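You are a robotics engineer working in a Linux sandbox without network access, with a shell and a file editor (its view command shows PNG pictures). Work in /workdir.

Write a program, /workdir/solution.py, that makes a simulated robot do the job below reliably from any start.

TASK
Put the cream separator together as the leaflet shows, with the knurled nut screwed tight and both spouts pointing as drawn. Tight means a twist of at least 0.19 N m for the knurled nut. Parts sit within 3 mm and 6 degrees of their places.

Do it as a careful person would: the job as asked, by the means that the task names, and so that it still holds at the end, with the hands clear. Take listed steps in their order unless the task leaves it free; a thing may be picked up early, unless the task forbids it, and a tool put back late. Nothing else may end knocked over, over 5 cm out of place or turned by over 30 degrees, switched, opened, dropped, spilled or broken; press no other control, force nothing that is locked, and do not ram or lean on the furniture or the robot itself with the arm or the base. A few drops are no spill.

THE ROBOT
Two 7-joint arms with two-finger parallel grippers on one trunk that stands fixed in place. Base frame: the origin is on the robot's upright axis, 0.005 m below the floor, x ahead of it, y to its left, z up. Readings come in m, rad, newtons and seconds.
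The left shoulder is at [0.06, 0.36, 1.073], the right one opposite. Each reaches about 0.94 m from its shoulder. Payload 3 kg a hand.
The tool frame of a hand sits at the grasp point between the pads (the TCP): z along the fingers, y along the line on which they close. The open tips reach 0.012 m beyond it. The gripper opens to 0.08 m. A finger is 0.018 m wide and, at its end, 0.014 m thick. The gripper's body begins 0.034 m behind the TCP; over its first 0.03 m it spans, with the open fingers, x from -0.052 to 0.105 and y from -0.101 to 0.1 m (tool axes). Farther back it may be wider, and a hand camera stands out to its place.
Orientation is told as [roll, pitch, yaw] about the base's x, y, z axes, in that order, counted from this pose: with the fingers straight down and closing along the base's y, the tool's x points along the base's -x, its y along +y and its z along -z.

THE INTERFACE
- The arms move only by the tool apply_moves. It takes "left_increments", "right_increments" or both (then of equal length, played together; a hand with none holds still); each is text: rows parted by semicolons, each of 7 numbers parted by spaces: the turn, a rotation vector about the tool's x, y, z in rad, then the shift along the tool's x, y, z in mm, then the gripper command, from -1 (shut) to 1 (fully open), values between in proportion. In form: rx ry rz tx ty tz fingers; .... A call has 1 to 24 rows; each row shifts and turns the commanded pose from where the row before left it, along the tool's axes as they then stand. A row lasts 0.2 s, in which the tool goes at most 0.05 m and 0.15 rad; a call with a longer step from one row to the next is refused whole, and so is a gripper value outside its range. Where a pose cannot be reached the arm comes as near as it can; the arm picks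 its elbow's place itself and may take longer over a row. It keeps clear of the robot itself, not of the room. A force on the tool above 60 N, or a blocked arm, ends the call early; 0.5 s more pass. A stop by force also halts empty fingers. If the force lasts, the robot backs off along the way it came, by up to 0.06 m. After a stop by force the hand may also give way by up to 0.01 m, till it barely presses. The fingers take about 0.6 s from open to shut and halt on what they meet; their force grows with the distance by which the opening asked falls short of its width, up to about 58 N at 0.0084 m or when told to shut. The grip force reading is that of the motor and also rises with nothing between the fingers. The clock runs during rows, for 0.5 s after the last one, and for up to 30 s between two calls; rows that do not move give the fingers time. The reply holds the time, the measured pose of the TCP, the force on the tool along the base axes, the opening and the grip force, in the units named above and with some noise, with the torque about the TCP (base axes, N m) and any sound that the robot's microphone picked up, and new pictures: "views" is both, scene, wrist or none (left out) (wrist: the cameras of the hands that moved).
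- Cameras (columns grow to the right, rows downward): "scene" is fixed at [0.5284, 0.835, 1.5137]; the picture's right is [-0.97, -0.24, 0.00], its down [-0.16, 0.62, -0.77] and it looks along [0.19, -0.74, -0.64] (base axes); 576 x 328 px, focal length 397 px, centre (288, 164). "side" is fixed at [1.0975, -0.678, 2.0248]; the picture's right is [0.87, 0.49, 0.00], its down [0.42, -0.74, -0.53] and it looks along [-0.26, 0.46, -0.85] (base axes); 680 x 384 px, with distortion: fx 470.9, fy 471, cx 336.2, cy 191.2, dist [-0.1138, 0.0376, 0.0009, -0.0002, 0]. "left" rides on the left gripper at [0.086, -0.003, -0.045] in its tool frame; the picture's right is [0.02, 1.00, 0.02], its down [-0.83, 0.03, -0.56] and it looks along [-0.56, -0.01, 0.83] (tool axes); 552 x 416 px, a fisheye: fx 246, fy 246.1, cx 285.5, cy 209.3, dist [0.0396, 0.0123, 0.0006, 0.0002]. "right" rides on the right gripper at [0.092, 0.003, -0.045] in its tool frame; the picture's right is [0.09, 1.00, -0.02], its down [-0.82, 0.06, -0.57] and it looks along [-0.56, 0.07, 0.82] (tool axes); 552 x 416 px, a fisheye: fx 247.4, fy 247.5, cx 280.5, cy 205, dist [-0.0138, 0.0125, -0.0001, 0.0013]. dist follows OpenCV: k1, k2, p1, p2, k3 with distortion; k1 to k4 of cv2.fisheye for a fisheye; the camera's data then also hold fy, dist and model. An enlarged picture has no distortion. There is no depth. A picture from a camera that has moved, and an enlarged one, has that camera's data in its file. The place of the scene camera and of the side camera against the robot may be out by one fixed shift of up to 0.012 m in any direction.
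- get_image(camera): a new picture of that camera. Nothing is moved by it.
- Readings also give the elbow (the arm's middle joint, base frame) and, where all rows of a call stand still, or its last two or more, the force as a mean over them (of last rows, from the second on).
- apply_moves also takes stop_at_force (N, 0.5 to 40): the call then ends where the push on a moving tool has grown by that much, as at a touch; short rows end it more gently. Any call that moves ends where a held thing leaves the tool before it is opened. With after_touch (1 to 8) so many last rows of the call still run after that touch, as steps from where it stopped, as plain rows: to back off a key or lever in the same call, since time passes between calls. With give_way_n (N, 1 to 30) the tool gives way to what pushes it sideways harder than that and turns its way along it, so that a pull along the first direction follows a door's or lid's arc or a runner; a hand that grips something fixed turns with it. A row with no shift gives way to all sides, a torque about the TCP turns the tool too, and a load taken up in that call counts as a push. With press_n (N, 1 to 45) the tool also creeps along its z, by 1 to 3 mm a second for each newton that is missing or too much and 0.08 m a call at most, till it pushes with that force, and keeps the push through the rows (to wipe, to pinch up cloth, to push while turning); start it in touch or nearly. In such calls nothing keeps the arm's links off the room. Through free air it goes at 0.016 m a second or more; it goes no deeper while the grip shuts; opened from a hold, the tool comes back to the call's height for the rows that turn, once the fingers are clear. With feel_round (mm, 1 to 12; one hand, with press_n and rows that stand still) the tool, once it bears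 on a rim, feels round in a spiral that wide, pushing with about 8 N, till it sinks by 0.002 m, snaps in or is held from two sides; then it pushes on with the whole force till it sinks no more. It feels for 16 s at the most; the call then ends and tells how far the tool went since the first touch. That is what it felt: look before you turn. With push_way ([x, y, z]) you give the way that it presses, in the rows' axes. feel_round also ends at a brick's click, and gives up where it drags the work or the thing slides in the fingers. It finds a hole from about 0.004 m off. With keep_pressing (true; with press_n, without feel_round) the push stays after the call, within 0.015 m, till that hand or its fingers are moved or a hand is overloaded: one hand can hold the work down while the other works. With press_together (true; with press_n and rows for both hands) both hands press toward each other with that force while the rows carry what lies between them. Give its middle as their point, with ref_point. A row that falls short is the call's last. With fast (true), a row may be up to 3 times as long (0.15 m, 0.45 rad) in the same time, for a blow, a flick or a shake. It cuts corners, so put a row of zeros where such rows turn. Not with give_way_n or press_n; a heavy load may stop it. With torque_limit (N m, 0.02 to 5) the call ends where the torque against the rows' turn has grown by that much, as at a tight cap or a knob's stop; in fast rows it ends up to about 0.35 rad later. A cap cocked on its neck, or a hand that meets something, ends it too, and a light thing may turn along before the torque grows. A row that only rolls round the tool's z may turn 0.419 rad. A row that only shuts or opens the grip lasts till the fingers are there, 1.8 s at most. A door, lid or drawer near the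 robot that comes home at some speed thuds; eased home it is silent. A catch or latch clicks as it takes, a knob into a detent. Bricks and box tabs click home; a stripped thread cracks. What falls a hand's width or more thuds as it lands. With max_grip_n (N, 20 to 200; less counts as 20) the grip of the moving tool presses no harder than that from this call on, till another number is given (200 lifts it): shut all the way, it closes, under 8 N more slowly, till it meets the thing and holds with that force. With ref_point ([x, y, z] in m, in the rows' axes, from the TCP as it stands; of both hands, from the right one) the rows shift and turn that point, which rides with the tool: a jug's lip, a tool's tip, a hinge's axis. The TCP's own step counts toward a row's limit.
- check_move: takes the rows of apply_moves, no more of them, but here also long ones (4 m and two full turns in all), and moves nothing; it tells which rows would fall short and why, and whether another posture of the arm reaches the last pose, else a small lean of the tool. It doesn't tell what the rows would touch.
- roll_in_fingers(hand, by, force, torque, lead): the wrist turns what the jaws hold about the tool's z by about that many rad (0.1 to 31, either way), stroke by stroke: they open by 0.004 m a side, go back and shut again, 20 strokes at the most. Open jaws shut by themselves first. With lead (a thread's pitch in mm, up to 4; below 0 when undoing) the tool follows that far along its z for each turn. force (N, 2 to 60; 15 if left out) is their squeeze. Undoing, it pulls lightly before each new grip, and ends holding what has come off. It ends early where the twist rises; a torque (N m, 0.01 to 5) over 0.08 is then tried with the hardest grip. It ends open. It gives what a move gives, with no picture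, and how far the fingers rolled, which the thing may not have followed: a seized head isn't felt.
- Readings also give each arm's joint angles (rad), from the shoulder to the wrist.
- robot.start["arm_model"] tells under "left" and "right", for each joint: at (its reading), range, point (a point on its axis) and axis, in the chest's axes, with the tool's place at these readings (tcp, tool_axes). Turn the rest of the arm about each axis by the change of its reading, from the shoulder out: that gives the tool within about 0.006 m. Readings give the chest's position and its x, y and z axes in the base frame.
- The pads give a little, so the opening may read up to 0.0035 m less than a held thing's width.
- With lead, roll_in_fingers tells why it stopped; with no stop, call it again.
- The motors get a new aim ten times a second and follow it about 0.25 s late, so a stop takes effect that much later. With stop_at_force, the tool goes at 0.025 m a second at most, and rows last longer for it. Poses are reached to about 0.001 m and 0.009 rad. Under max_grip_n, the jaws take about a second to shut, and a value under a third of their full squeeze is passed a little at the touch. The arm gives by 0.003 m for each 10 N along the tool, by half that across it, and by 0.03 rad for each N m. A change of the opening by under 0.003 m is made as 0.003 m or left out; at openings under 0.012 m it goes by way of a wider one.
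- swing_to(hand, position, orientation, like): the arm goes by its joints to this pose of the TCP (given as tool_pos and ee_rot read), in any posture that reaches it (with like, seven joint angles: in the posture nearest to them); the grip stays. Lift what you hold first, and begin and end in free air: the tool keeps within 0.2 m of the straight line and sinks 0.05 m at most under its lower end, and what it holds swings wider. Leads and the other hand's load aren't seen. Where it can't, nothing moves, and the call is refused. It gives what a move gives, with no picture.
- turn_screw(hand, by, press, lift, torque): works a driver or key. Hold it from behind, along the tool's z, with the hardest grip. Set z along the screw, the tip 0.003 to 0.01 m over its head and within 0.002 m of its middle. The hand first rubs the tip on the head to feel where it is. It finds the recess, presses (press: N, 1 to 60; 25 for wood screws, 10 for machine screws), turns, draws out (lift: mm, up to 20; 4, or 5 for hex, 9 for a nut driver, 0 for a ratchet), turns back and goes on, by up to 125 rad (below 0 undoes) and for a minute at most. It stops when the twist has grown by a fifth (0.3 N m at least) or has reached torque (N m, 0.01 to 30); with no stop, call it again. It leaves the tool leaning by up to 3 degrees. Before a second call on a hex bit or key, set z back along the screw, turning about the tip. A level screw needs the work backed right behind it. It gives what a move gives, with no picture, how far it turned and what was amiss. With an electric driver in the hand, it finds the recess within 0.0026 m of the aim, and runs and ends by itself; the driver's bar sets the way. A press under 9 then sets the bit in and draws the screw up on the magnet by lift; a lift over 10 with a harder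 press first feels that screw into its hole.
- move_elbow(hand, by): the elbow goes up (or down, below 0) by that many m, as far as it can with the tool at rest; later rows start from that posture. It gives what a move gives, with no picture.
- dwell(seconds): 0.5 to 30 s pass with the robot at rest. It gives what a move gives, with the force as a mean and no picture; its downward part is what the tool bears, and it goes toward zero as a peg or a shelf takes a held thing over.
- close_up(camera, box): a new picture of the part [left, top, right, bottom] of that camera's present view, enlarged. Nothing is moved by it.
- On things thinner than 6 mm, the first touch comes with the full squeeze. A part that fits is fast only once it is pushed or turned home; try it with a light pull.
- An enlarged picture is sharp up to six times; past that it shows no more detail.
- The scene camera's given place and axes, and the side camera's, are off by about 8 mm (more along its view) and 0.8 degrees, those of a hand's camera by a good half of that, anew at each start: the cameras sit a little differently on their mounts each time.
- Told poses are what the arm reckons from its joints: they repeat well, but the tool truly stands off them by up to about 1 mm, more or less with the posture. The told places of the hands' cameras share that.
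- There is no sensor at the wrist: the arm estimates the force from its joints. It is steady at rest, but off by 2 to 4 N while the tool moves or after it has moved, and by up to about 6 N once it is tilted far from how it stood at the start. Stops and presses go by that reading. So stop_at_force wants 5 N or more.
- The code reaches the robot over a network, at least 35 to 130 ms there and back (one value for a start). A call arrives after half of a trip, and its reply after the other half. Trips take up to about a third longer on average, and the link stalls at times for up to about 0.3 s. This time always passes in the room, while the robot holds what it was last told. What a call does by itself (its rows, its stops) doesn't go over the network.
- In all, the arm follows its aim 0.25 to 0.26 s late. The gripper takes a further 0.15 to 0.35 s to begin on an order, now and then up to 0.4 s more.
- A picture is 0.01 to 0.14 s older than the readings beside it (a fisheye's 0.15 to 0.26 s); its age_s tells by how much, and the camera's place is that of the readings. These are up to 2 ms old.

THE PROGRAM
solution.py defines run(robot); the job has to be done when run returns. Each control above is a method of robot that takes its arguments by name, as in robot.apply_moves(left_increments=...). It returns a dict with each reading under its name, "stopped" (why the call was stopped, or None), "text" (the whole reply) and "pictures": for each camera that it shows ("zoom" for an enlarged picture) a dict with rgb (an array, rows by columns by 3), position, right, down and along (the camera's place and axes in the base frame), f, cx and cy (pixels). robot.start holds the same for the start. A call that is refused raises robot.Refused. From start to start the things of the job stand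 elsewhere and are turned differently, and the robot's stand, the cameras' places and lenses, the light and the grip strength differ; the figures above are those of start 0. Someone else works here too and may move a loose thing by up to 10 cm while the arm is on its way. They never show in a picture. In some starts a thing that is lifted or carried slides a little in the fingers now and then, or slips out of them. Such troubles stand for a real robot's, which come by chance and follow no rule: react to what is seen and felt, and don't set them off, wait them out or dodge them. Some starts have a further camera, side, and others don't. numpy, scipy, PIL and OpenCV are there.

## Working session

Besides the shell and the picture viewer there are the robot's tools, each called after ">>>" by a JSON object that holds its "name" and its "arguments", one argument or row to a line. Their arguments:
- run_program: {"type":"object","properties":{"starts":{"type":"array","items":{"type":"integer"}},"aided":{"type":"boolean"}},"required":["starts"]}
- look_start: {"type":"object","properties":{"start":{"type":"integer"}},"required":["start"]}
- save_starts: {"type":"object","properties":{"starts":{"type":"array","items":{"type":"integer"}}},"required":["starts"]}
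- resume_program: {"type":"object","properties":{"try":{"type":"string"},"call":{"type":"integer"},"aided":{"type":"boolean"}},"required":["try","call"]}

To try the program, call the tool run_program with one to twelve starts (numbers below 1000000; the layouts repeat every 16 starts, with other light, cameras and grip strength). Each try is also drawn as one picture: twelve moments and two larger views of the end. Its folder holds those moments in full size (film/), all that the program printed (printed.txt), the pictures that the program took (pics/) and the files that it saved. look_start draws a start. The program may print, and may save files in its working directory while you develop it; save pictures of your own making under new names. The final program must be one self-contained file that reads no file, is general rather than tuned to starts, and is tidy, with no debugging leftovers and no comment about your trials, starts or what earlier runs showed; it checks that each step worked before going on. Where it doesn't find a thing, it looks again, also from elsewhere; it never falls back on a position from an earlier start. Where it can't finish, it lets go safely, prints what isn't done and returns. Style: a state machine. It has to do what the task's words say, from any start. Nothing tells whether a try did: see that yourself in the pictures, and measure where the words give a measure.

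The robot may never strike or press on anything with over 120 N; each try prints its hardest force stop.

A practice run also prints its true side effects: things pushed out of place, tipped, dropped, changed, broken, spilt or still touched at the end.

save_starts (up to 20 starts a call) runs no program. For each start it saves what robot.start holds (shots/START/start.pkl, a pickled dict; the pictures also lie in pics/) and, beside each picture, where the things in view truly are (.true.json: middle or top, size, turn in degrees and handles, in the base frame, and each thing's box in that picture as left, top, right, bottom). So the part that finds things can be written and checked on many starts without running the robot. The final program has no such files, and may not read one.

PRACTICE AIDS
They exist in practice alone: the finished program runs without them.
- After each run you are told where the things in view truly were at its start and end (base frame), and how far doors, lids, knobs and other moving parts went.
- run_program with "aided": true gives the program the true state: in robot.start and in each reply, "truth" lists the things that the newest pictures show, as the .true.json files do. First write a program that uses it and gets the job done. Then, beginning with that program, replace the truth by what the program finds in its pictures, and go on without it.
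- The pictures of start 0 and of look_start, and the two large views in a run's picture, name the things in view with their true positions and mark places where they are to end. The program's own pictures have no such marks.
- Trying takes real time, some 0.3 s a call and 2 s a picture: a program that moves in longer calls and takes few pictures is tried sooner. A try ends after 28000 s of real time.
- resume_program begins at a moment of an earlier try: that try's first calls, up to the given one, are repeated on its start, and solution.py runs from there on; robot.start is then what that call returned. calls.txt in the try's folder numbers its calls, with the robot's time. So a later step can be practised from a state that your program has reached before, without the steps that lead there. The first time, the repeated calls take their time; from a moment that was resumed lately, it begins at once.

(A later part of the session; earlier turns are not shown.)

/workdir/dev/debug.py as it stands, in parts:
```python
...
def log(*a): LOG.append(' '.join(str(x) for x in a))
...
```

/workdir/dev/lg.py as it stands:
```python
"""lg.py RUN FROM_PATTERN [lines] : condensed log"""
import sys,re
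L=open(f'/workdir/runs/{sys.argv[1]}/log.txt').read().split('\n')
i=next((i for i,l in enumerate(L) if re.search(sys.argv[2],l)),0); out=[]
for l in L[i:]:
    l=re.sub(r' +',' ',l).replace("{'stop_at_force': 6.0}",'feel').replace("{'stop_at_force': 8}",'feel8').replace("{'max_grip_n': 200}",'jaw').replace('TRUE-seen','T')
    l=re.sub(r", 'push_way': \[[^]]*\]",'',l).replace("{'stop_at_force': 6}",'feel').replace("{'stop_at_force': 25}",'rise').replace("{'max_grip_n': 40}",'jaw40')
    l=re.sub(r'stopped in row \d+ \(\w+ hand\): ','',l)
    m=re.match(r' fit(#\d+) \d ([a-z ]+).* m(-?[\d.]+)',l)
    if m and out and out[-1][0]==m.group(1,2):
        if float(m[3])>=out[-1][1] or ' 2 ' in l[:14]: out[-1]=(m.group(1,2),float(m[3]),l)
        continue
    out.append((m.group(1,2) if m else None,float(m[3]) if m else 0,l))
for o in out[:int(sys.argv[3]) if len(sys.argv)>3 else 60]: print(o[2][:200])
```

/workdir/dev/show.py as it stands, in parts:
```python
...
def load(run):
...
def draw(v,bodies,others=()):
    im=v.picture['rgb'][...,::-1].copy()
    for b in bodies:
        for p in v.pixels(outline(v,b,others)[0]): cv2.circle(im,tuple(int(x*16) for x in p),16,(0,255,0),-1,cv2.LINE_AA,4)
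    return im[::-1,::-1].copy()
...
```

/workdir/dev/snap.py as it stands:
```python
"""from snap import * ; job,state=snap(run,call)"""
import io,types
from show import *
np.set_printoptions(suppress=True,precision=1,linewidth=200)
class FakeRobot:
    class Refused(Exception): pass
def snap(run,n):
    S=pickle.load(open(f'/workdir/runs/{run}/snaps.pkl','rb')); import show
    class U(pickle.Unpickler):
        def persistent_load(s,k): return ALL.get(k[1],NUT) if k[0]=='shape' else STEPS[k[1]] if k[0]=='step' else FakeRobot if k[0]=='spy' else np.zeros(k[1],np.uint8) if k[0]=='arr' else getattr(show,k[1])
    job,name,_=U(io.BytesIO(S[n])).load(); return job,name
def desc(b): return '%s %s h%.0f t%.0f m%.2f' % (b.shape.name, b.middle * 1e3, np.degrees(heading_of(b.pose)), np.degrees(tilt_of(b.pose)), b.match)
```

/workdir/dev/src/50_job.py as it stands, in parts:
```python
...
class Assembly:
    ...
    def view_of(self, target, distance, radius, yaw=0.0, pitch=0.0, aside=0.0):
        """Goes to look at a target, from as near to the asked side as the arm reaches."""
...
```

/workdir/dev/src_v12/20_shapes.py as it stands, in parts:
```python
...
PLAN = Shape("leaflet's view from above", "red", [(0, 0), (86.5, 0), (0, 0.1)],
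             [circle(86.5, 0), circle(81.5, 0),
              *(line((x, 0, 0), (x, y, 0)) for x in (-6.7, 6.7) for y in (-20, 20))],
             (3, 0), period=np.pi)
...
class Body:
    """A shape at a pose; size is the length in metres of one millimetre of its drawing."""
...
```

>>> {"name": "run_program", "arguments": {
  "starts": [100,101,102,103,104,105,106,107]
}}

```text
start 100: the program ran to its end; ended at 839 s after 436 calls; force stops 0; side effects: none; picture: runs/094_start100/film.png
truly, at the start (base frame, m): bowl bottom middle [0.802, -0.149, 0.766], turned -74.0 degrees; rubber ring middle [0.659, -0.235, 0.751]; cone disc middle [0.592, -0.162, 0.756], turned -86.0 degrees; cone disc middle [0.59, -0.233, 0.756], turned 134.0 degrees; cone disc middle [0.589, -0.305, 0.756], turned 61.0 degrees; cone disc middle [0.587, -0.376, 0.756], turned 67.0 degrees; top disc middle [0.661, -0.164, 0.763], turned -118.0 degrees; bowl hood middle [0.596, -0.041, 0.754], turned -68.0 degrees; milk spout middle [0.864, -0.318, 0.755], turned -55.0 degrees; cream spout middle [0.645, 0.304, 0.748], turned 57.0 degrees; float chamber middle [0.786, 0.108, 0.753], turned -65.0 degrees; float middle [0.67, 0.102, 0.745], turned -91.0 degrees; milk tank middle [0.783, 0.289, 0.768], turned -94.0 degrees; tap plug middle [0.659, -0.359, 0.779], turned 159.0 degrees; knurled nut middle [0.647, -0.301, 0.746], turned -72.0 degrees; drying board middle [0.624, -0.27, 0.748], turned -91.0 degrees
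truly, at the end (base frame, m): bowl bottom middle [0.724, -0.035, 0.834], turned -103.0 degrees; rubber ring middle [0.724, -0.034, 0.809]; cone disc middle [0.724, -0.035, 0.821], turned 123.0 degrees; cone disc middle [0.724, -0.035, 0.825], turned 63.0 degrees; cone disc middle [0.724, -0.035, 0.829], turned 63.0 degrees; top disc middle [0.724, -0.035, 0.839], turned -117.0 degrees; milk spout middle [0.712, -0.005, 0.818], turned 113.0 degrees; cream spout middle [0.704, -0.06, 0.854], turned -129.0 degrees; float chamber middle [0.725, -0.035, 0.888], turned -84.0 degrees; float middle [0.724, -0.036, 0.893], turned 68.0 degrees; milk tank middle [0.724, -0.036, 0.941], turned -112.0 degrees; tap plug middle [0.724, -0.035, 0.947], turned -93.0 degrees; knurled nut middle [0.724, -0.035, 0.864], turned 171.0 degrees
done 15, real 1471 s

start 101: the program ran to its end; ended at 828 s after 431 calls; force stops 0; side effects: none; picture: runs/094_start101/film.png
truly, at the start (base frame, m): bowl bottom middle [0.751, -0.285, 0.783], turned -137.0 degrees; rubber ring middle [0.551, -0.433, 0.768]; cone disc middle [0.496, -0.358, 0.774], turned -102.0 degrees; cone disc middle [0.489, -0.427, 0.774], turned -109.0 degrees; cone disc middle [0.482, -0.496, 0.774], turned -102.0 degrees; cone disc middle [0.475, -0.565, 0.774], turned 77.0 degrees; top disc middle [0.562, -0.364, 0.78], turned -168.0 degrees; bowl hood middle [0.592, -0.056, 0.772], turned -100.0 degrees; milk spout middle [0.66, 0.17, 0.773], turned -125.0 degrees; cream spout middle [0.781, -0.479, 0.766], turned 54.0 degrees; float chamber middle [0.844, 0.001, 0.77], turned -124.0 degrees; float middle [0.695, -0.008, 0.763], turned -90.0 degrees; milk tank middle [0.843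, 0.18, 0.785], turned -91.0 degrees; tap plug middle [0.568, -0.562, 0.796], turned 147.0 degrees; knurled nut middle [0.54, -0.514, 0.764], turned -92.0 degrees; drying board middle [0.519, -0.465, 0.766], turned -96.0 degrees
truly, at the end (base frame, m): bowl bottom middle [0.68, -0.192, 0.85], turned -170.0 degrees; rubber ring middle [0.681, -0.192, 0.825]; cone disc middle [0.68, -0.192, 0.833], turned -105.0 degrees; cone disc middle [0.68, -0.192, 0.837], turned -105.0 degrees; cone disc middle [0.68, -0.192, 0.841], turned -75.0 degrees; cone disc middle [0.68, -0.192, 0.845], turned 105.0 degrees; top disc middle [0.68, -0.192, 0.855], turned -165.0 degrees; bowl hood middle [0.679, -0.192, 0.85], turned -126.0 degrees; milk spout middle [0.671, -0.161, 0.834], turned 106.0 degrees; cream spout middle [0.657, -0.214, 0.869], turned -134.0 degrees; float chamber middle [0.679, -0.192, 0.901], turned -137.0 degrees; float middle [0.679, -0.192, 0.906], turned -105.0 degrees; milk tank middle [0.679, -0.192, 0.953], turned -121.0 degrees; tap plug middle [0.679, -0.192, 0.959], turned -105.0 degrees; knurled nut middle [0.68, -0.192, 0.879], turned -71.0 degrees; drying board middle [0.519, -0.465, 0.766], turned -96.0 degrees
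done 15, real 1356 s

start 102: the program ran to its end; ended at 888 s after 462 calls; force stops 0; side effects: none; picture: runs/094_start102/film.png
truly, at the start (base frame, m): bowl bottom middle [0.847, -0.061, 0.783], turned -55.0 degrees; rubber ring middle [0.696, -0.184, 0.768]; cone disc middle [0.617, -0.129, 0.774], turned 1.0 degrees; cone disc middle [0.63, -0.197, 0.774], turned 7.0 degrees; cone disc middle [0.644, -0.265, 0.774], turned -62.0 degrees; cone disc middle [0.658, -0.333, 0.774], turned -27.0 degrees; top disc middle [0.682, -0.116, 0.78], turned -93.0 degrees; bowl hood middle [0.608, -0.018, 0.772], turned -109.0 degrees; milk spout middle [0.617, 0.287, 0.773], turned -104.0 degrees; cream spout middle [0.918, -0.231, 0.765], turned 73.0 degrees; float chamber middle [0.795, 0.184, 0.77], turned -70.0 degrees; float middle [0.6, 0.069, 0.763], turned -88.0 degrees; milk tank middle [0.778, 0.334, 0.785], turned -99.0 degrees; tap plug middle [0.723, -0.32, 0.796], turned -174.0 degrees; knurled nut middle [0.716, -0.255, 0.764], turned -43.0 degrees; drying board middle [0.67, -0.224, 0.766], turned -78.0 degrees
truly, at the end (base frame, m): bowl bottom middle [0.745, -0.003, 0.85], turned -35.0 degrees; rubber ring middle [0.745, -0.004, 0.825]; cone disc middle [0.745, -0.003, 0.832], turned -11.0 degrees; cone disc middle [0.745, -0.003, 0.836], turned 19.0 degrees; cone disc middle [0.745, -0.003, 0.84], turned -71.0 degrees; cone disc middle [0.745, -0.003, 0.844], turned -11.0 degrees; top disc middle [0.745, -0.003, 0.854], turned -101.0 degrees; bowl hood middle [0.745, -0.002, 0.85], turned -117.0 degrees; milk spout middle [0.729, 0.024, 0.834], turned 122.0 degrees; cream spout middle [0.731, -0.031, 0.869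], turned -117.0 degrees; float chamber middle [0.744, -0.003, 0.901], turned -84.0 degrees; float middle [0.745, -0.004, 0.906], turned -84.0 degrees; milk tank middle [0.745, -0.004, 0.953], turned -127.0 degrees; tap plug middle [0.745, -0.004, 0.959], turned -89.0 degrees; knurled nut middle [0.745, -0.003, 0.879], turned 35.0 degrees
approach: the bowl bottom is no longer where it was
done 15, real 1231 s

start 103: the program ran to its end; ended at 950 s after 511 calls; force stops 0; side effects: none; picture: runs/094_start103/film.png
truly, at the start (base frame, m): bowl bottom middle [0.856, -0.279, 0.773], turned -91.0 degrees; rubber ring middle [0.641, -0.309, 0.757]; cone disc middle [0.606, -0.215, 0.763], turned 157.0 degrees; cone disc middle [0.576, -0.283, 0.763], turned -141.0 degrees; cone disc middle [0.546, -0.35, 0.763], turned -33.0 degrees; cone disc middle [0.515, -0.417, 0.763], turned -132.0 degrees; top disc middle [0.671, -0.244, 0.77], turned -66.0 degrees; bowl hood middle [0.606, -0.052, 0.762], turned -117.0 degrees; milk spout middle [0.783, -0.438, 0.762], turned 112.0 degrees; cream spout middle [0.873, 0.262, 0.755], turned 84.0 degrees; float chamber middle [0.865, 0.061, 0.76], turned -121.0 degrees; float middle [0.669, -0.008, 0.752], turned -122.0 degrees; milk tank middle [0.699, 0.189, 0.775], turned -105.0 degrees; tap plug middle [0.57, -0.43, 0.787], turned -61.0 degrees; knurled nut middle [0.62, -0.386, 0.753], turned 113.0 degrees; drying board middle [0.593, -0.331, 0.755], turned -114.0 degrees
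truly, at the end (base frame, m): bowl bottom middle [0.734, -0.12, 0.844], turned -54.0 degrees; rubber ring middle [0.735, -0.121, 0.818]; cone disc middle [0.734, -0.12, 0.826], turned 144.0 degrees; cone disc middle [0.734, -0.119, 0.831], turned -135.0 degrees; cone disc middle [0.734, -0.12, 0.836], turned -27.0 degrees; cone disc middle [0.734, -0.12, 0.84], turned -117.0 degrees; top disc middle [0.734, -0.12, 0.851], turned -87.0 degrees; bowl hood middle [0.734, -0.119, 0.845], turned 105.0 degrees; milk spout middle [0.725, -0.087, 0.827], turned 106.0 degrees; cream spout middle [0.713, -0.144, 0.865], turned -132.0 degrees; float chamber middle [0.734, -0.12, 0.899], turned -151.0 degrees; float middle [0.734, -0.12, 0.904], turned 82.0 degrees; milk tank middle [0.734, -0.12, 0.954], turned -118.0 degrees; tap plug middle [0.734, -0.12, 0.96], turned -103.0 degrees; knurled nut middle [0.734, -0.12, 0.875], turned -60.0 degrees
approach: the float is no longer where it was
done 15, real 1305 s

start 104: the program ran to its end; ended at 960 s after 475 calls; force stops 0; side effects: none; picture: runs/094_start104/film.png
truly, at the start (base frame, m): bowl bottom middle [0.854, -0.154, 0.78], turned -122.0 degrees; rubber ring middle [0.672, -0.262, 0.762]; cone disc middle [0.594, -0.181, 0.769], turned 142.0 degrees; cone disc middle [0.594, -0.262, 0.769], turned 125.0 degrees; cone disc middle [0.594, -0.343, 0.769], turned 20.0 degrees; cone disc middle [0.594, -0.424, 0.769], turned -177.0 degrees; top disc middle [0.672, -0.181, 0.776], turned -101.0 degrees; bowl hood middle [0.598, 0.092, 0.767], turned -71.0 degrees; milk spout middle [0.621, 0.315, 0.768], turned -88.0 degrees; cream spout middle [0.89, -0.295, 0.759], turned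 79.0 degrees; float chamber middle [0.87, 0.158, 0.764], turned -102.0 degrees; float middle [0.719, 0.136, 0.756], turned -98.0 degrees; milk tank middle [0.847, 0.415, 0.782], turned -69.0 degrees; tap plug middle [0.675, -0.397, 0.795], turned 34.0 degrees; knurled nut middle [0.649, -0.326, 0.757], turned 171.0 degrees; drying board middle [0.633, -0.302, 0.76], turned -90.0 degrees
truly, at the end (base frame, m): bowl bottom middle [0.725, -0.003, 0.857], turned -99.0 degrees; rubber ring middle [0.726, -0.004, 0.828]; cone disc middle [0.725, -0.003, 0.837], turned 149.0 degrees; cone disc middle [0.725, -0.003, 0.843], turned 132.0 degrees; cone disc middle [0.725, -0.003, 0.848], turned 42.0 degrees; cone disc middle [0.725, -0.003, 0.852], turned -168.0 degrees; top disc middle [0.725, -0.003, 0.864], turned -108.0 degrees; bowl hood middle [0.725, -0.003, 0.857], turned -98.0 degrees; milk spout middle [0.709, 0.03, 0.839], turned 117.0 degrees; cream spout middle [0.707, -0.035, 0.88], turned -120.0 degrees; float chamber middle [0.724, -0.003, 0.918], turned -122.0 degrees; float middle [0.724, -0.005, 0.923], turned -115.0 degrees; milk tank middle [0.724, -0.003, 0.978], turned -87.0 degrees; tap plug middle [0.725, -0.003, 0.985], turned 88.0 degrees; knurled nut middle [0.725, -0.003, 0.891], turned -122.0 degrees
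carry: the left arm didn't get there (stopped in row 8 (left hand): the held thing left the tool; the commanded pose is now the measured one)
done 15, real 1295 s

start 105: the program ran to its end; ended at 484 s after 245 calls; force stops 0; side effects: none; picture: runs/094_start105/film.png
truly, at the start (base frame, m): bowl bottom middle [0.849, -0.038, 0.774], turned -94.0 degrees; rubber ring middle [0.688, -0.114, 0.758]; cone disc middle [0.613, -0.05, 0.764], turned -71.0 degrees; cone disc middle [0.62, -0.123, 0.764], turned 57.0 degrees; cone disc middle [0.626, -0.196, 0.764], turned 57.0 degrees; cone disc middle [0.633, -0.27, 0.764], turned 153.0 degrees; top disc middle [0.684, -0.043, 0.77], turned -72.0 degrees; bowl hood middle [0.621, 0.169, 0.762], turned -90.0 degrees; milk spout middle [0.834, -0.167, 0.763], turned 152.0 degrees; cream spout middle [0.578, 0.435, 0.755], turned -94.0 degrees; float chamber middle [0.839, 0.165, 0.76], turned -107.0 degrees; float middle [0.643, 0.307, 0.752], turned -88.0 degrees; milk tank middle [0.765, 0.454, 0.776], turned -83.0 degrees; tap plug middle [0.701, -0.283, 0.788], turned 149.0 degrees; knurled nut middle [0.702, -0.174, 0.753], turned 42.0 degrees; drying board middle [0.658, -0.157, 0.756], turned -85.0 degrees
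truly, at the end (base frame, m): bowl bottom middle [0.715, 0.095, 0.845], turned -86.0 degrees; rubber ring middle [0.715, 0.095, 0.818]; cone disc middle [0.715, 0.096, 0.826], turned -62.0 degrees; cone disc middle [0.715, 0.096, 0.831], turned 88.0 degrees; cone disc middle [0.715, 0.096, 0.835], turned 88.0 degrees; cone disc middle [0.707, -0.004, 0.754], turned 168.0 degrees; top disc middle [0.685, -0.044, 0.77], turned -73.0 degrees; bowl hood middle [0.621, 0.169, 0.762], turned -90.0 degrees; milk spout middle [0.834, -0.167, 0.763], turned 152.0 degrees; cream spout middle [0.578, 0.435, 0.755], turned -94.0 degrees; float chamber middle [0.839, 0.165, 0.76], turned -107.0 degrees; float middle [0.643, 0.307, 0.752], turned -88.0 degrees; milk tank middle [0.765, 0.454, 0.776], turned -83.0 degrees; tap plug middle [0.702, -0.283, 0.788], turned 149.0 degrees; knurled nut middle [0.704, -0.173, 0.753], turned 42.0 degrees
carry: the right arm didn't get there (out of reach)
carry: the right arm didn't get there (out of reach)
carry: the right arm didn't get there (out of reach)
set_down: there is no free spot for the cone disc
carry: the right arm didn't get there (out of reach)
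carry: the right arm didn't get there (out of reach)
set_down: there is no free spot for the cone disc
carry: the right arm didn't get there (out of reach)
carry: the right arm didn't get there (out of reach)
set_down: there is no free spot for the cone disc
carry: the right arm didn't get there (out of reach)
carry: the right arm didn't get there (out of reach)
set_down: there is no free spot for the cone disc
Not done: the cone disc wasn't seen to sit as drawn.
Not done: the top disc wasn't seen to sit as drawn.
Not done: the bowl hood wasn't seen to sit as drawn.
Not done: the knurled nut wasn't seen to sit as drawn.
Not done: the milk spout wasn't seen to sit as drawn.
Not done: the cream spout wasn't seen to sit as drawn.
Not done: the float chamber wasn't seen to sit as drawn.
Not done: the float wasn't seen to sit as drawn.
Not done: the milk tank wasn't seen to sit as drawn.
Not done: the tap plug wasn't seen to sit as drawn.
done 5, real 540 s

start 106: the program ran to its end; ended at 894 s after 449 calls; force stops 0; side effects: none; picture: runs/094_start106/film.png
truly, at the start (base frame, m): bowl bottom middle [0.915, -0.177, 0.773], turned -136.0 degrees; rubber ring middle [0.702, -0.376, 0.756]; cone disc middle [0.618, -0.307, 0.763], turned -9.0 degrees; cone disc middle [0.626, -0.386, 0.763], turned 75.0 degrees; cone disc middle [0.634, -0.465, 0.763], turned 6.0 degrees; cone disc middle [0.642, -0.545, 0.763], turned 176.0 degrees; top disc middle [0.694, -0.299, 0.77], turned -160.0 degrees; bowl hood middle [0.636, -0.084, 0.761], turned -53.0 degrees; milk spout middle [0.834, -0.348, 0.762], turned -62.0 degrees; cream spout middle [0.665, 0.21, 0.753], turned 50.0 degrees; float chamber middle [0.857, 0.061, 0.758], turned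 -98.0 degrees; float middle [0.648, 0.007, 0.75], turned -95.0 degrees; milk tank middle [0.839, 0.226, 0.776], turned -80.0 degrees; tap plug middle [0.71, -0.559, 0.788], turned -43.0 degrees; knurled nut middle [0.692, -0.468, 0.751], turned -115.0 degrees; drying board middle [0.668, -0.422, 0.754], turned -84.0 degrees
truly, at the end (base frame, m): bowl bottom middle [0.755, -0.124, 0.85], turned -158.0 degrees; rubber ring middle [0.755, -0.125, 0.821]; cone disc middle [0.755, -0.124, 0.83], turned -4.0 degrees; cone disc middle [0.755, -0.123, 0.835], turned 91.0 degrees; cone disc middle [0.755, -0.123, 0.84], turned 33.0 degrees; cone disc middle [0.755, -0.124, 0.845], turned -176.0 degrees; top disc middle [0.755, -0.123, 0.857], turned -170.0 degrees; bowl hood middle [0.755, -0.124, 0.85], turned -77.0 degrees; milk spout middle [0.738, -0.092, 0.832], turned 120.0 degrees; cream spout middle [0.738, -0.155, 0.872], turned -119.0 degrees; float chamber middle [0.754, -0.124, 0.91], turned -114.0 degrees; float middle [0.755, -0.124, 0.915], turned -113.0 degrees; milk tank middle [0.754, -0.124, 0.969], turned -110.0 degrees; tap plug middle [0.755, -0.124, 0.976], turned -89.0 degrees; knurled nut middle [0.755, -0.124, 0.883], turned 27.0 degrees
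done 15, real 1233 s

start 107: the program ran to its end; ended at 830 s after 449 calls; force stops 0; side effects: none; picture: runs/094_start107/film.png
truly, at the start (base frame, m): bowl bottom middle [0.583, 0.009, 0.788], turned -79.0 degrees; rubber ring middle [0.696, -0.185, 0.771]; cone disc middle [0.605, -0.123, 0.778], turned 12.0 degrees; cone disc middle [0.621, -0.2, 0.778], turned -150.0 degrees; cone disc middle [0.638, -0.278, 0.778], turned -97.0 degrees; cone disc middle [0.654, -0.355, 0.778], turned -159.0 degrees; top disc middle [0.679, -0.107, 0.784], turned -101.0 degrees; bowl hood middle [0.856, -0.012, 0.775], turned -116.0 degrees; milk spout middle [0.906, -0.162, 0.777], turned 70.0 degrees; cream spout middle [0.59, 0.382, 0.768], turned -55.0 degrees; float chamber middle [0.781, 0.198, 0.773], turned -78.0 degrees; float middle [0.576, 0.116, 0.765], turned -118.0 degrees; milk tank middle [0.787, 0.418, 0.79], turned -61.0 degrees; tap plug middle [0.72, -0.361, 0.803], turned -67.0 degrees; knurled nut middle [0.711, -0.277, 0.766], turned -138.0 degrees; drying board middle [0.667, -0.231, 0.769], turned -78.0 degrees
truly, at the end (base frame, m): bowl bottom middle [0.708, 0.036, 0.864], turned -95.0 degrees; rubber ring middle [0.709, 0.036, 0.835]; cone disc middle [0.708, 0.036, 0.845], turned 9.0 degrees; cone disc middle [0.708, 0.036, 0.849], turned -141.0 degrees; cone disc middle [0.708, 0.036, 0.854], turned -81.0 degrees; cone disc middle [0.708, 0.036, 0.858], turned -141.0 degrees; top disc middle [0.708, 0.037, 0.87], turned -106.0 degrees; bowl hood middle [0.708, 0.036, 0.863], turned -117.0 degrees; milk spout middle [0.69, 0.068, 0.846], turned 120.0 degrees; cream spout middle [0.693, 0.004, 0.886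], turned -116.0 degrees; float chamber middle [0.708, 0.036, 0.923], turned -89.0 degrees; float middle [0.709, 0.035, 0.929], turned -115.0 degrees; milk tank middle [0.708, 0.035, 0.982], turned -88.0 degrees; tap plug middle [0.708, 0.035, 0.989], turned -86.0 degrees; knurled nut middle [0.708, 0.036, 0.897], turned 36.0 degrees
take: the rubber ring didn't come up with the hand
done 15, real 1272 s
```

```bash
cd /workdir/dev; cat > hd.sh <<'EOF'
for f in ../runs/$1*/log.txt; do echo $(echo $f | sed 's/.*start//; s/.log.txt//') $(grep heading $f | head -1) $(for n in 'milk spout' 'cream spout' 'tap plug'; do grep "fit#.*$n" $f | tail -1 | sed 's/.*\] h//'; echo '|'; done) $(grep -c "turn_spout" $f) $(grep -c turn_plug $f) $(grep -c set_down $f); done
EOF
sh hd.sh 094; python3 lg.py 094_start100 'line_up tap plug' 22 | cut -c1-140; grep -B14 -A14 -m1 "out of reach)" ../runs/094_start105/log.txt | sed 's/  */ /g' | cut -c1-330
```

```text
100 heading -3.7 112.6 t0.0 m0.60 | -129.8 t0.0 m0.65 | -92.8 t0.2 m0.83 | 0 0 1
101 heading -14.7 106.1 t0.0 m0.80 | -134.3 t0.0 m0.76 | -104.4 t0.3 m0.82 | 0 0 0
102 heading 1.9 121.6 t0.0 m0.73 | -116.6 t0.0 m0.62 | -88.7 t1.2 m0.76 | 0 0 0
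103 heading -13.6 106.7 t0.0 m0.76 | -132.0 t0.0 m0.67 | -103.3 t0.5 m0.83 | 0 0 1
104 heading -1.7 117.5 t0.0 m0.66 | -120.4 t0.0 m0.64 | 88.2 t1.4 m0.76 | 0 0 0
105 heading 7.6 | | | 0 0 8
106 heading 0.7 119.9 t0.0 m0.70 | -118.9 t0.0 m0.73 | 90.6 t0.2 m0.73 | 0 0 0
107 heading 4.2 120.3 t0.0 m0.66 | -115.4 t0.0 m0.72 | -86.0 t0.1 m0.81 | 0 0 0
@405 t794 r1388/323MB line_up tap plug right
 fit#406 1 tap plug [ 723.4 -35.8 1002.7] h-94.7 t0.6 m0.69 
 fit#407 1 milk tank [725. -37.2 904.9] h-18.7 t0.0 m0.72 
 in hand: shift [-0.5 0.2 0.2] turn [-0.4 0.2 0.8]
@407 t794 r1392/323MB lower tap plug right
 #413 feel [ 724.7 -38. 1004.3] F [1.7, -0.1, 0.7] Tz 0.14 o 0.0104 65.9 
@413 t805 r1402/323MB press_home tap plug right
@426 t816 r1449/323MB let_go tap plug right
 #427 jaw [725. -37.3 980.4] F [2.3, -0.3, 1.8] Tz -0.2 o 0.0235 0.0 
 #428 rise [ 725.2 -37.4 1030.2] F [2.0, 1.0, -1.7] Tz -0.18 o 0.0235 0.0 
@428 t820 r1453/323MB check tap plug right
 fit#430 1 tap plug [724.9 -36.6 907.6] h-92.8 t0.2 m0.83 
@430 t821 r1456/323MB review right
 fit#433 1 milk spout [725.6 -36.8 793.8] h112.6 t0.0 m0.60 
@433 t828 r1463/323MB review right
 fit#435 1 cream spout [725.5 -36.9 838.1] h-129.8 t0.0 m0.65 
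@435 t834 r1468/323MB review right
@435 t834 r1468/323MB finish right

 fit#206 1 cone disc [715.2 96.7 827. ] h27.7 t0.2 m0.75 
@206 t404 r468/323MB choose cone disc left
 grip cone disc right yaw 35 lean 0.07 reach 0.224 room 0.013
@206 t404 r468/323MB approach cone disc left
 fit#209 1 cone disc [ 633.6 -269. 756.4] h0.0 t0.0 m0.80 
 fit#211 1 cone disc [ 633.7 -269. 756.5] h0.0 t0.0 m0.85 
 fit#211 2 cone disc [ 633.6 -269. 756.5] h0.0 t0.0 m0.81 
 fit#211 2 cone disc [ 633.6 -269. 756.6] h0.0 t0.0 m0.81 
@211 t416 r477/323MB take cone disc right
 #213 {'stop_at_force': 8} [ 633.5 -268.9 766.8] F [1.2, 1.0, -0.8] Tz 0.09 o 0.063 0.0 
 #214 {'max_grip_n': 40} [ 633.5 -268.8 767. ] F [2.1, 1.7, -0.6] Tz 0.09 o 0.0459 44.6 
 #215 {'stop_at_force': 25} [ 633.5 -268.8 796.7] F [0.2, -0.2, -1.0] Tz 0.02 o 0.0459 44.2 
@215 t424 r482/323MB carry cone disc right
 #216 {} [697.2 14.7 900.1] F [0.6, 0.2, -1.0] Tz -0.04 o 0.0459 44.1 right hand out of reach, approached as far as the arm can: row 16 (row 16: joint 1 at its end (1 is at the shoulder); short by 0.015 m and 0.0 rad)
PRINT carry: the right arm didn't get there (out of reach)
@216 t428 r486/323MB recover cone disc right
 #217 {'stop_at_force': 25} [697.8 12.3 937.5] F [0.6, 0.0, -0.5] Tz 0.05 o 0.0459 44.1 right hand out of reach, approached as far as the arm can: row 9 (row 9: joint 1 at its end (1 is at the shoulder); short by 0.005 m and 0.0 rad)
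@217 t430 r488/323MB carry cone disc right
 #218 {} [697.8 12.2 937.5] F [0.2, 0.1, -0.6] Tz 0.05 o 0.0459 44.4 right hand out of reach, approached as far as the arm can: row 2 (row 2: joint 1 at its end (1 is at the shoulder); short by 0.021 m and 0.017 rad)
PRINT carry: the right arm didn't get there (out of reach)
@218 t431 r489/323MB recover cone disc right
 #219 {'stop_at_force': 25} [698.7 11. 952.5] F [0.1, -1.0, -0.2] Tz 0.01 o 0.0459 44.0 right hand out of reach, approached as far as the arm can: row 4 (row 4: joint 1 at its end (1 is at the shoulder); short by 0.005 m and 0.0 rad)
@219 t433 r490/323MB carry cone disc right
 #220 {} [698.6 11. 952.5] F [0.1, -1.0, -0.2] Tz 0.01 o 0.0459 43.8 right hand out of reach, approached as far as the arm can: row 2 (row 2: joint 1 at its end (1 is at the shoulder); short by 0.021 m and 0.017 rad)
PRINT carry: the right arm didn't get there (out of reach)
@220 t434 r491/323MB recover cone disc right
 #221 {'stop_at_force': 25} [700.4 9.3 966.5] F [0.6, 0.5, -0.5] Tz 0.02 o 0.0459 44.2 right hand out of reach, approached as far as the arm can: row 4 (row 4: joint 1 at its end (1 is at the shoulder); short by 0.005 m and 0.0 rad)
@221 t435 r492/323MB set_down cone disc right
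PRINT set_down: there is no free spot for the cone disc
```

```bash
cd /workdir/dev; grep -h "drawn\|heading" ../runs/094_start100/log.txt ../runs/086_start84/log.txt ../runs/065_start68/log.txt;  python3 lg.py 094_start100 'line_up milk spout' 300 | grep "fit#.*spout" | cut -c1-100; python3 - <<'EOF'
import pickle,numpy as np
np.set_printoptions(precision=2,suppress=True,linewidth=200)
J=pickle.load(open('/workdir/runs/094_start105/joints.pkl','rb'))
last=None
for j in J:
    q=np.array(j[8:15])
    if j[0]<219 and (last is None or abs(q-last)[:3].max()>0.6 or j[0] in(215,216)): print(j[0],q,np.array(j[-3:])); last=q
EOF
grep swing ../runs/094_start105/log.txt | cut -c1-50
```

```text
    heading -3.7
    drawn [ 116.6 -125.7   90. ]
    heading -3.7
    heading -3.9
    drawn [ 115.2 -126.7   90. ]
    heading -3.9
    heading -3.7
    drawn [ 120.  -120.1   90. ]
    heading -3.7
 fit#303 1 milk spout [724. -38.6 894.8] h110.5 t2.8 m0.58 
 fit#313 1 milk spout [725.9 -36.5 794. ] h112.3 t0.1 m0.74 
 fit#316 1 cream spout [627.2 277. 731. ] h57.1 t0.0 m0.79 
 fit#318 2 cream spout [627.2 276.9 731.3] h57.1 t0.0 m0.76 
 fit#325 1 cream spout [722.9 -36.9 895.8] h-130.9 t3.2 m0.63 
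 fit#325 1 milk spout [725. -35.1 793.8] h113.3 t0.0 m0.60 
 fit#334 1 cream spout [724.7 -35.1 838. ] h-129.5 t0.1 m0.78 
 fit#345 1 cream spout [725.1 -34.5 838.1] h-129.4 t0.0 m0.60 
 fit#433 1 milk spout [725.6 -36.8 793.8] h112.6 t0.0 m0.60 
 fit#435 1 cream spout [725.5 -36.9 838.1] h-129.8 t0.0 m0.65 
1 [ 0.29  0.16  0.1   1.78 -0.02  1.2   0.39] [ 0.62 -0.14  1.1 ]
4 [ 0.52  0.87  0.22  0.81 -0.16  1.62  0.07] [0.66 0.07 1.04]
26 [ 0.01 -0.43 -0.2   2.33 -0.07  1.16 -0.17] [ 0.49 -0.45  1.14]
57 [ 0.22  0.43  0.12  1.32 -0.03  1.44  0.33] [ 0.7  -0.15  1.13]
63 [-0.2  -0.53 -0.18  2.33 -0.09  1.33 -0.34] [ 0.42 -0.52  1.17]
77 [ 0.07  0.32  0.02  1.99 -0.01  0.83 -0.62] [ 0.66 -0.3   0.94]
81 [ 0.13 -0.59 -0.44  2.33 -0.25  1.36 -0.2 ] [ 0.42 -0.52  1.17]
95 [ 0.58  0.5  -0.31  1.77  0.29  0.56 -2.57] [ 0.75 -0.15  0.97]
98 [ 0.46  1.12 -0.1   1.05  0.12  0.53 -3.15] [ 0.85 -0.04  0.84]
144 [ 0.92 -0.74 -0.83  2.33 -0.53  1.39  0.3 ] [ 0.47 -0.41  1.14]
208 [ 2.29 -0.7  -2.12  2.1  -0.87  0.75  0.1 ] [ 0.63 -0.27  0.87]
215 [ 2.4  -0.82 -2.27  2.06 -1.    0.67  0.18] [ 0.63 -0.27  0.8 ]
216 [ 2.86 -1.51 -1.57  1.35 -1.53  1.51  0.14] [0.7  0.01 0.9 ]
      #186 swing_to {'hand': 'left', 'position': [
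      #244 swing_to {'hand': 'right', 'position': 
```

```bash
cd /workdir/dev; grep -H "drawn \[" ../runs/0[4-9]*/log.txt | awk '{gsub(/[\[\]]/,""); if (($3-120)^2+($4+120)^2>1) print}' ; for r in 094_start100 086_start84 065_start68; do python3 lg.py $r read_leaflet 3; done; python3 - <<'EOF'
from snap import *
ims=[]
for run in ('094_start100','086_start84','065_start68'):
    R=[r for r in load(run) if r['state']=='read_leaflet']
    r=R[-1]; v=view_of(r); f=r['fits'][-1]
    ims.append(cv2.resize(draw(v,[Body(PLAN,f[1],f[2])]),(450,450)))
    if run[0:3]=='094': ims.insert(0,cv2.resize(draw(view_of(R[0]),[]),(450,450)))
cv2.imwrite('a.png',np.vstack([np.hstack(ims[:2]),np.hstack(ims[2:])]))
EOF
```

```text
../runs/047_start36/log.txt:    drawn  116.7 -123.2   90. 
../runs/086_start84/log.txt:    drawn  115.2 -126.7   90. 
../runs/094_start100/log.txt:    drawn  116.6 -125.7   90. 
@21 t30 r48/323MB read_leaflet bowl bottom right
 fit#25 1 leaflet's view from above [950.8 -7.1 770.7] h-10.6 t59.6 m0.48 
 drawn [ 116.6 -125.7 90. ]
@21 t32 r44/322MB read_leaflet bowl bottom right
 fit#25 1 leaflet's view from above [951.6 -5.6 769.7] h-8.1 t58.7 m0.55 
 drawn [ 115.2 -126.7 90. ]
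@21 t30 r34/321MB read_leaflet bowl bottom right
 fit#25 1 leaflet's view from above [944. -4.8 774.6] h-15.5 t59.3 m0.76 
 drawn [ 120. -120.1 90. ]
```

View /workdir/dev/a.png

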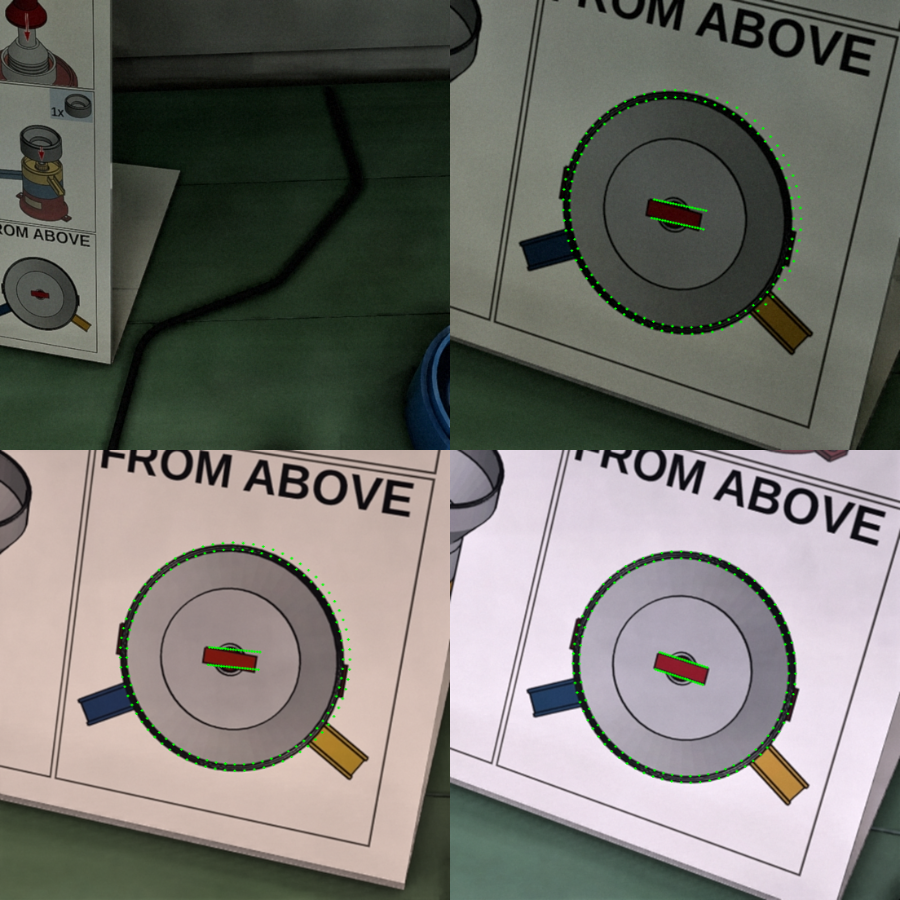

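```bash
cd /workdir/dev && wc -l src/*.py && grep -n "def \|^class " src/50_job.py src/40_hand.py | cut -c1-150
```

```text
   105 src/10_geometry.py
   308 src/20_shapes.py
   455 src/30_vision.py
   258 src/40_hand.py
   983 src/50_job.py
  2109 total
src/50_job.py:6:class Step:
src/50_job.py:58:class Grip:
src/50_job.py:66:    def over(self, part, gap):
src/50_job.py:71:class Assembly:
src/50_job.py:74:    def __init__(self, robot):
src/50_job.py:90:    def run(self):
src/50_job.py:95:    def advance(self, state):
src/50_job.py:103:    def again(self, state):
src/50_job.py:111:    def step(self):
src/50_job.py:115:    def holding(self):
src/50_job.py:120:    def obstacles(self, *without, floor=0.0):
src/50_job.py:129:    def built_part(self, shape):
src/50_job.py:132:    def neighbours(self, body):
src/50_job.py:136:    def use(self, hand):
src/50_job.py:144:    def nearest_hand(self, place):
src/50_job.py:148:    def travel(self, goal):
src/50_job.py:158:    def way_over(self, goal):
src/50_job.py:174:    def view_of(self, target, distance, radius, yaw=0.0, pitch=0.0, aside=0.0):
src/50_job.py:187:    def tool_at(self, height):
src/50_job.py:191:    def foot_height(self):
src/50_job.py:196:    def find_base(self):
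src/50_job.py:209:    def measure_base(self):
src/50_job.py:243:    def see_fingers(self):
src/50_job.py:252:    def read_leaflet(self):
src/50_job.py:274:    def overview(self, hand, x, y):
src/50_job.py:280:    def survey(self):
src/50_job.py:292:        def doubt(body):
src/50_job.py:304:    def map_board(self):
src/50_job.py:318:    def confirm(self, guesses):
src/50_job.py:332:    def look_for(self):
src/50_job.py:353:    def leads(self, lost):
src/50_job.py:368:    def standing_round(self, body):
src/50_job.py:377:    def seen_on_seat(self):
src/50_job.py:386:    def grips(self, hand, part, hold, yaws):
src/50_job.py:394:        def grip(taken, carried):
src/50_job.py:414:    def ring_stances(self, ring, yaw, side):
src/50_job.py:425:    def on_rails(self, part):
src/50_job.py:428:    def plan_seating(self, grip):
src/50_job.py:444:    def plan_grip(self, part, obstacles):
src/50_job.py:468:    def drawbacks(self, part, grip):
src/50_job.py:478:    def choose(self):
src/50_job.py:491:    def others_near(self, body):
src/50_job.py:495:    def in_the_way(self, part):
src/50_job.py:501:    def hemmed_in(self):
src/50_job.py:510:    def plan_pull(self, part, obstacles):
src/50_job.py:527:    def draw_near(self):
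src/50_job.py:544:    def approach(self):
src/50_job.py:574:    def take(self):
src/50_job.py:594:    def clear_rail(self):
src/50_job.py:601:    def way_out(self):
src/50_job.py:614:    def shut(self, grip):
src/50_job.py:624:    def release(self, opening):
src/50_job.py:628:    def see_in_hand(self):
src/50_job.py:641:    def hand_over(self):
src/50_job.py:652:        def trouble(option):
src/50_job.py:679:    def carry(self):
src/50_job.py:691:    def line_up(self):
src/50_job.py:706:    def lowest_foot(self):
src/50_job.py:712:    def lower(self):
src/50_job.py:731:    def find_flats(self):
src/50_job.py:746:    def turn_plug(self):
src/50_job.py:753:    def press_home(self):
src/50_job.py:764:    def lay_ring(self):
src/50_job.py:776:    def let_go(self):
src/50_job.py:782:    def screw(self):
src/50_job.py:809:    def inspect(self, seated, lowest=0.0):
src/50_job.py:835:    def sits_right(self, seen, seated, within=0.0026):
src/50_job.py:844:    def check(self):
src/50_job.py:866:    def tuck_ring(self):
src/50_job.py:884:    def review(self):
src/50_job.py:905:    def turn_spout(self):
src/50_job.py:924:    def set_down(self):
src/50_job.py:948:    def recover(self):
src/50_job.py:969:    def finish(self):
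src/50_job.py:982:def run(robot):
src/40_hand.py:5:class Setback(Exception):
src/40_hand.py:9:class OutOfSight(Setback):
src/40_hand.py:21:def lean_and_yaw(tool):
src/40_hand.py:28:def tool_pose(place, yaw=0.0, pitch=0.0):
src/40_hand.py:32:class Hand:
src/40_hand.py:33:    def __init__(self, robot, side):
src/40_hand.py:46:    def read(self, reply):
src/40_hand.py:57:    def bearing(self, place):
src/40_hand.py:60:    def twist(self, tool):
src/40_hand.py:65:    def spare_reach(self, tool):
src/40_hand.py:69:    def drawn_in(self, tool):
src/40_hand.py:74:    def strain(self, tool):
src/40_hand.py:82:    def way_to(self, goal):
src/40_hand.py:91:    def move(self, *goals, pace=0.045, spin=0.14, **options):
src/40_hand.py:111:    def unwind(self):
src/40_hand.py:117:    def nearest_on(self, poses):
src/40_hand.py:119:        def gap(pose):
src/40_hand.py:127:    def settle(self, goal, point=(0, 0, 0), within=0.35 * MM, side=None):
src/40_hand.py:145:    def feel_to(self, goal, force=6.0, pace=0.004):
src/40_hand.py:149:    def feel_round(self):
src/40_hand.py:155:    def push_down(self, force, most):
src/40_hand.py:164:    def ease(self):
src/40_hand.py:171:    def coax(self, point, place):
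src/40_hand.py:179:    def rise(self, by):
src/40_hand.py:182:    def set_jaw(self, opening, **options):
src/40_hand.py:186:    def viewpoint(self, target, distance, yaw, pitch, aside):
src/40_hand.py:191:    def look(self, target=None, radius=None):
src/40_hand.py:206:    def hull(self, opening, spacing=(0.015, 0.012, 0.04)):
src/40_hand.py:217:    def forearm(self, tool):
src/40_hand.py:224:    def room(self, tool, opening, obstacles):
src/40_hand.py:230:def columns(body):
src/40_hand.py:244:def gaps(points, obstacles):
src/40_hand.py:250:def clearance(points, obstacles):
src/40_hand.py:254:def clear_of(points, bodies, gap=0.003):
```

```bash
cd /workdir/dev && grep -n "PLAN\|leaflet" src/*.py | cut -c1-170
```

```text
src/10_geometry.py:1:"""Puts the cream separator together as its leaflet shows.
src/20_shapes.py:211:PLAN = Shape("leaflet's view from above", "red", [(0, 0), (86.5, 0), (0, 0.1)],
src/30_vision.py:425:    """The heading of the spout of that colour in the leaflet's view from above, or None."""
src/50_job.py:7:    """One picture of the leaflet. Heights are those of the part's foot, in mm over the table."""
src/50_job.py:53:MOST_TWIST = 0.075                  # against the heading that the leaflet draws
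src/50_job.py:82:        self.drawn = {}             # headings on the leaflet, counted from the base's
src/50_job.py:241:        return self.read_leaflet
src/50_job.py:252:    def read_leaflet(self):
src/50_job.py:253:        """Finds the leaflet's view from above and reads the spouts' directions off it."""
src/50_job.py:259:                            for body in candidates(view, [Body(PLAN, sheet, size)], 0.2, 1)], 0.25)
src/50_job.py:264:            plan = search(view, [Body(PLAN, plan.pose, size) for size in sizes], 0.012)
src/50_job.py:272:        raise Setback("the spouts' directions couldn't be read off the leaflet")
src/50_job.py:961:            return self.read_leaflet
```

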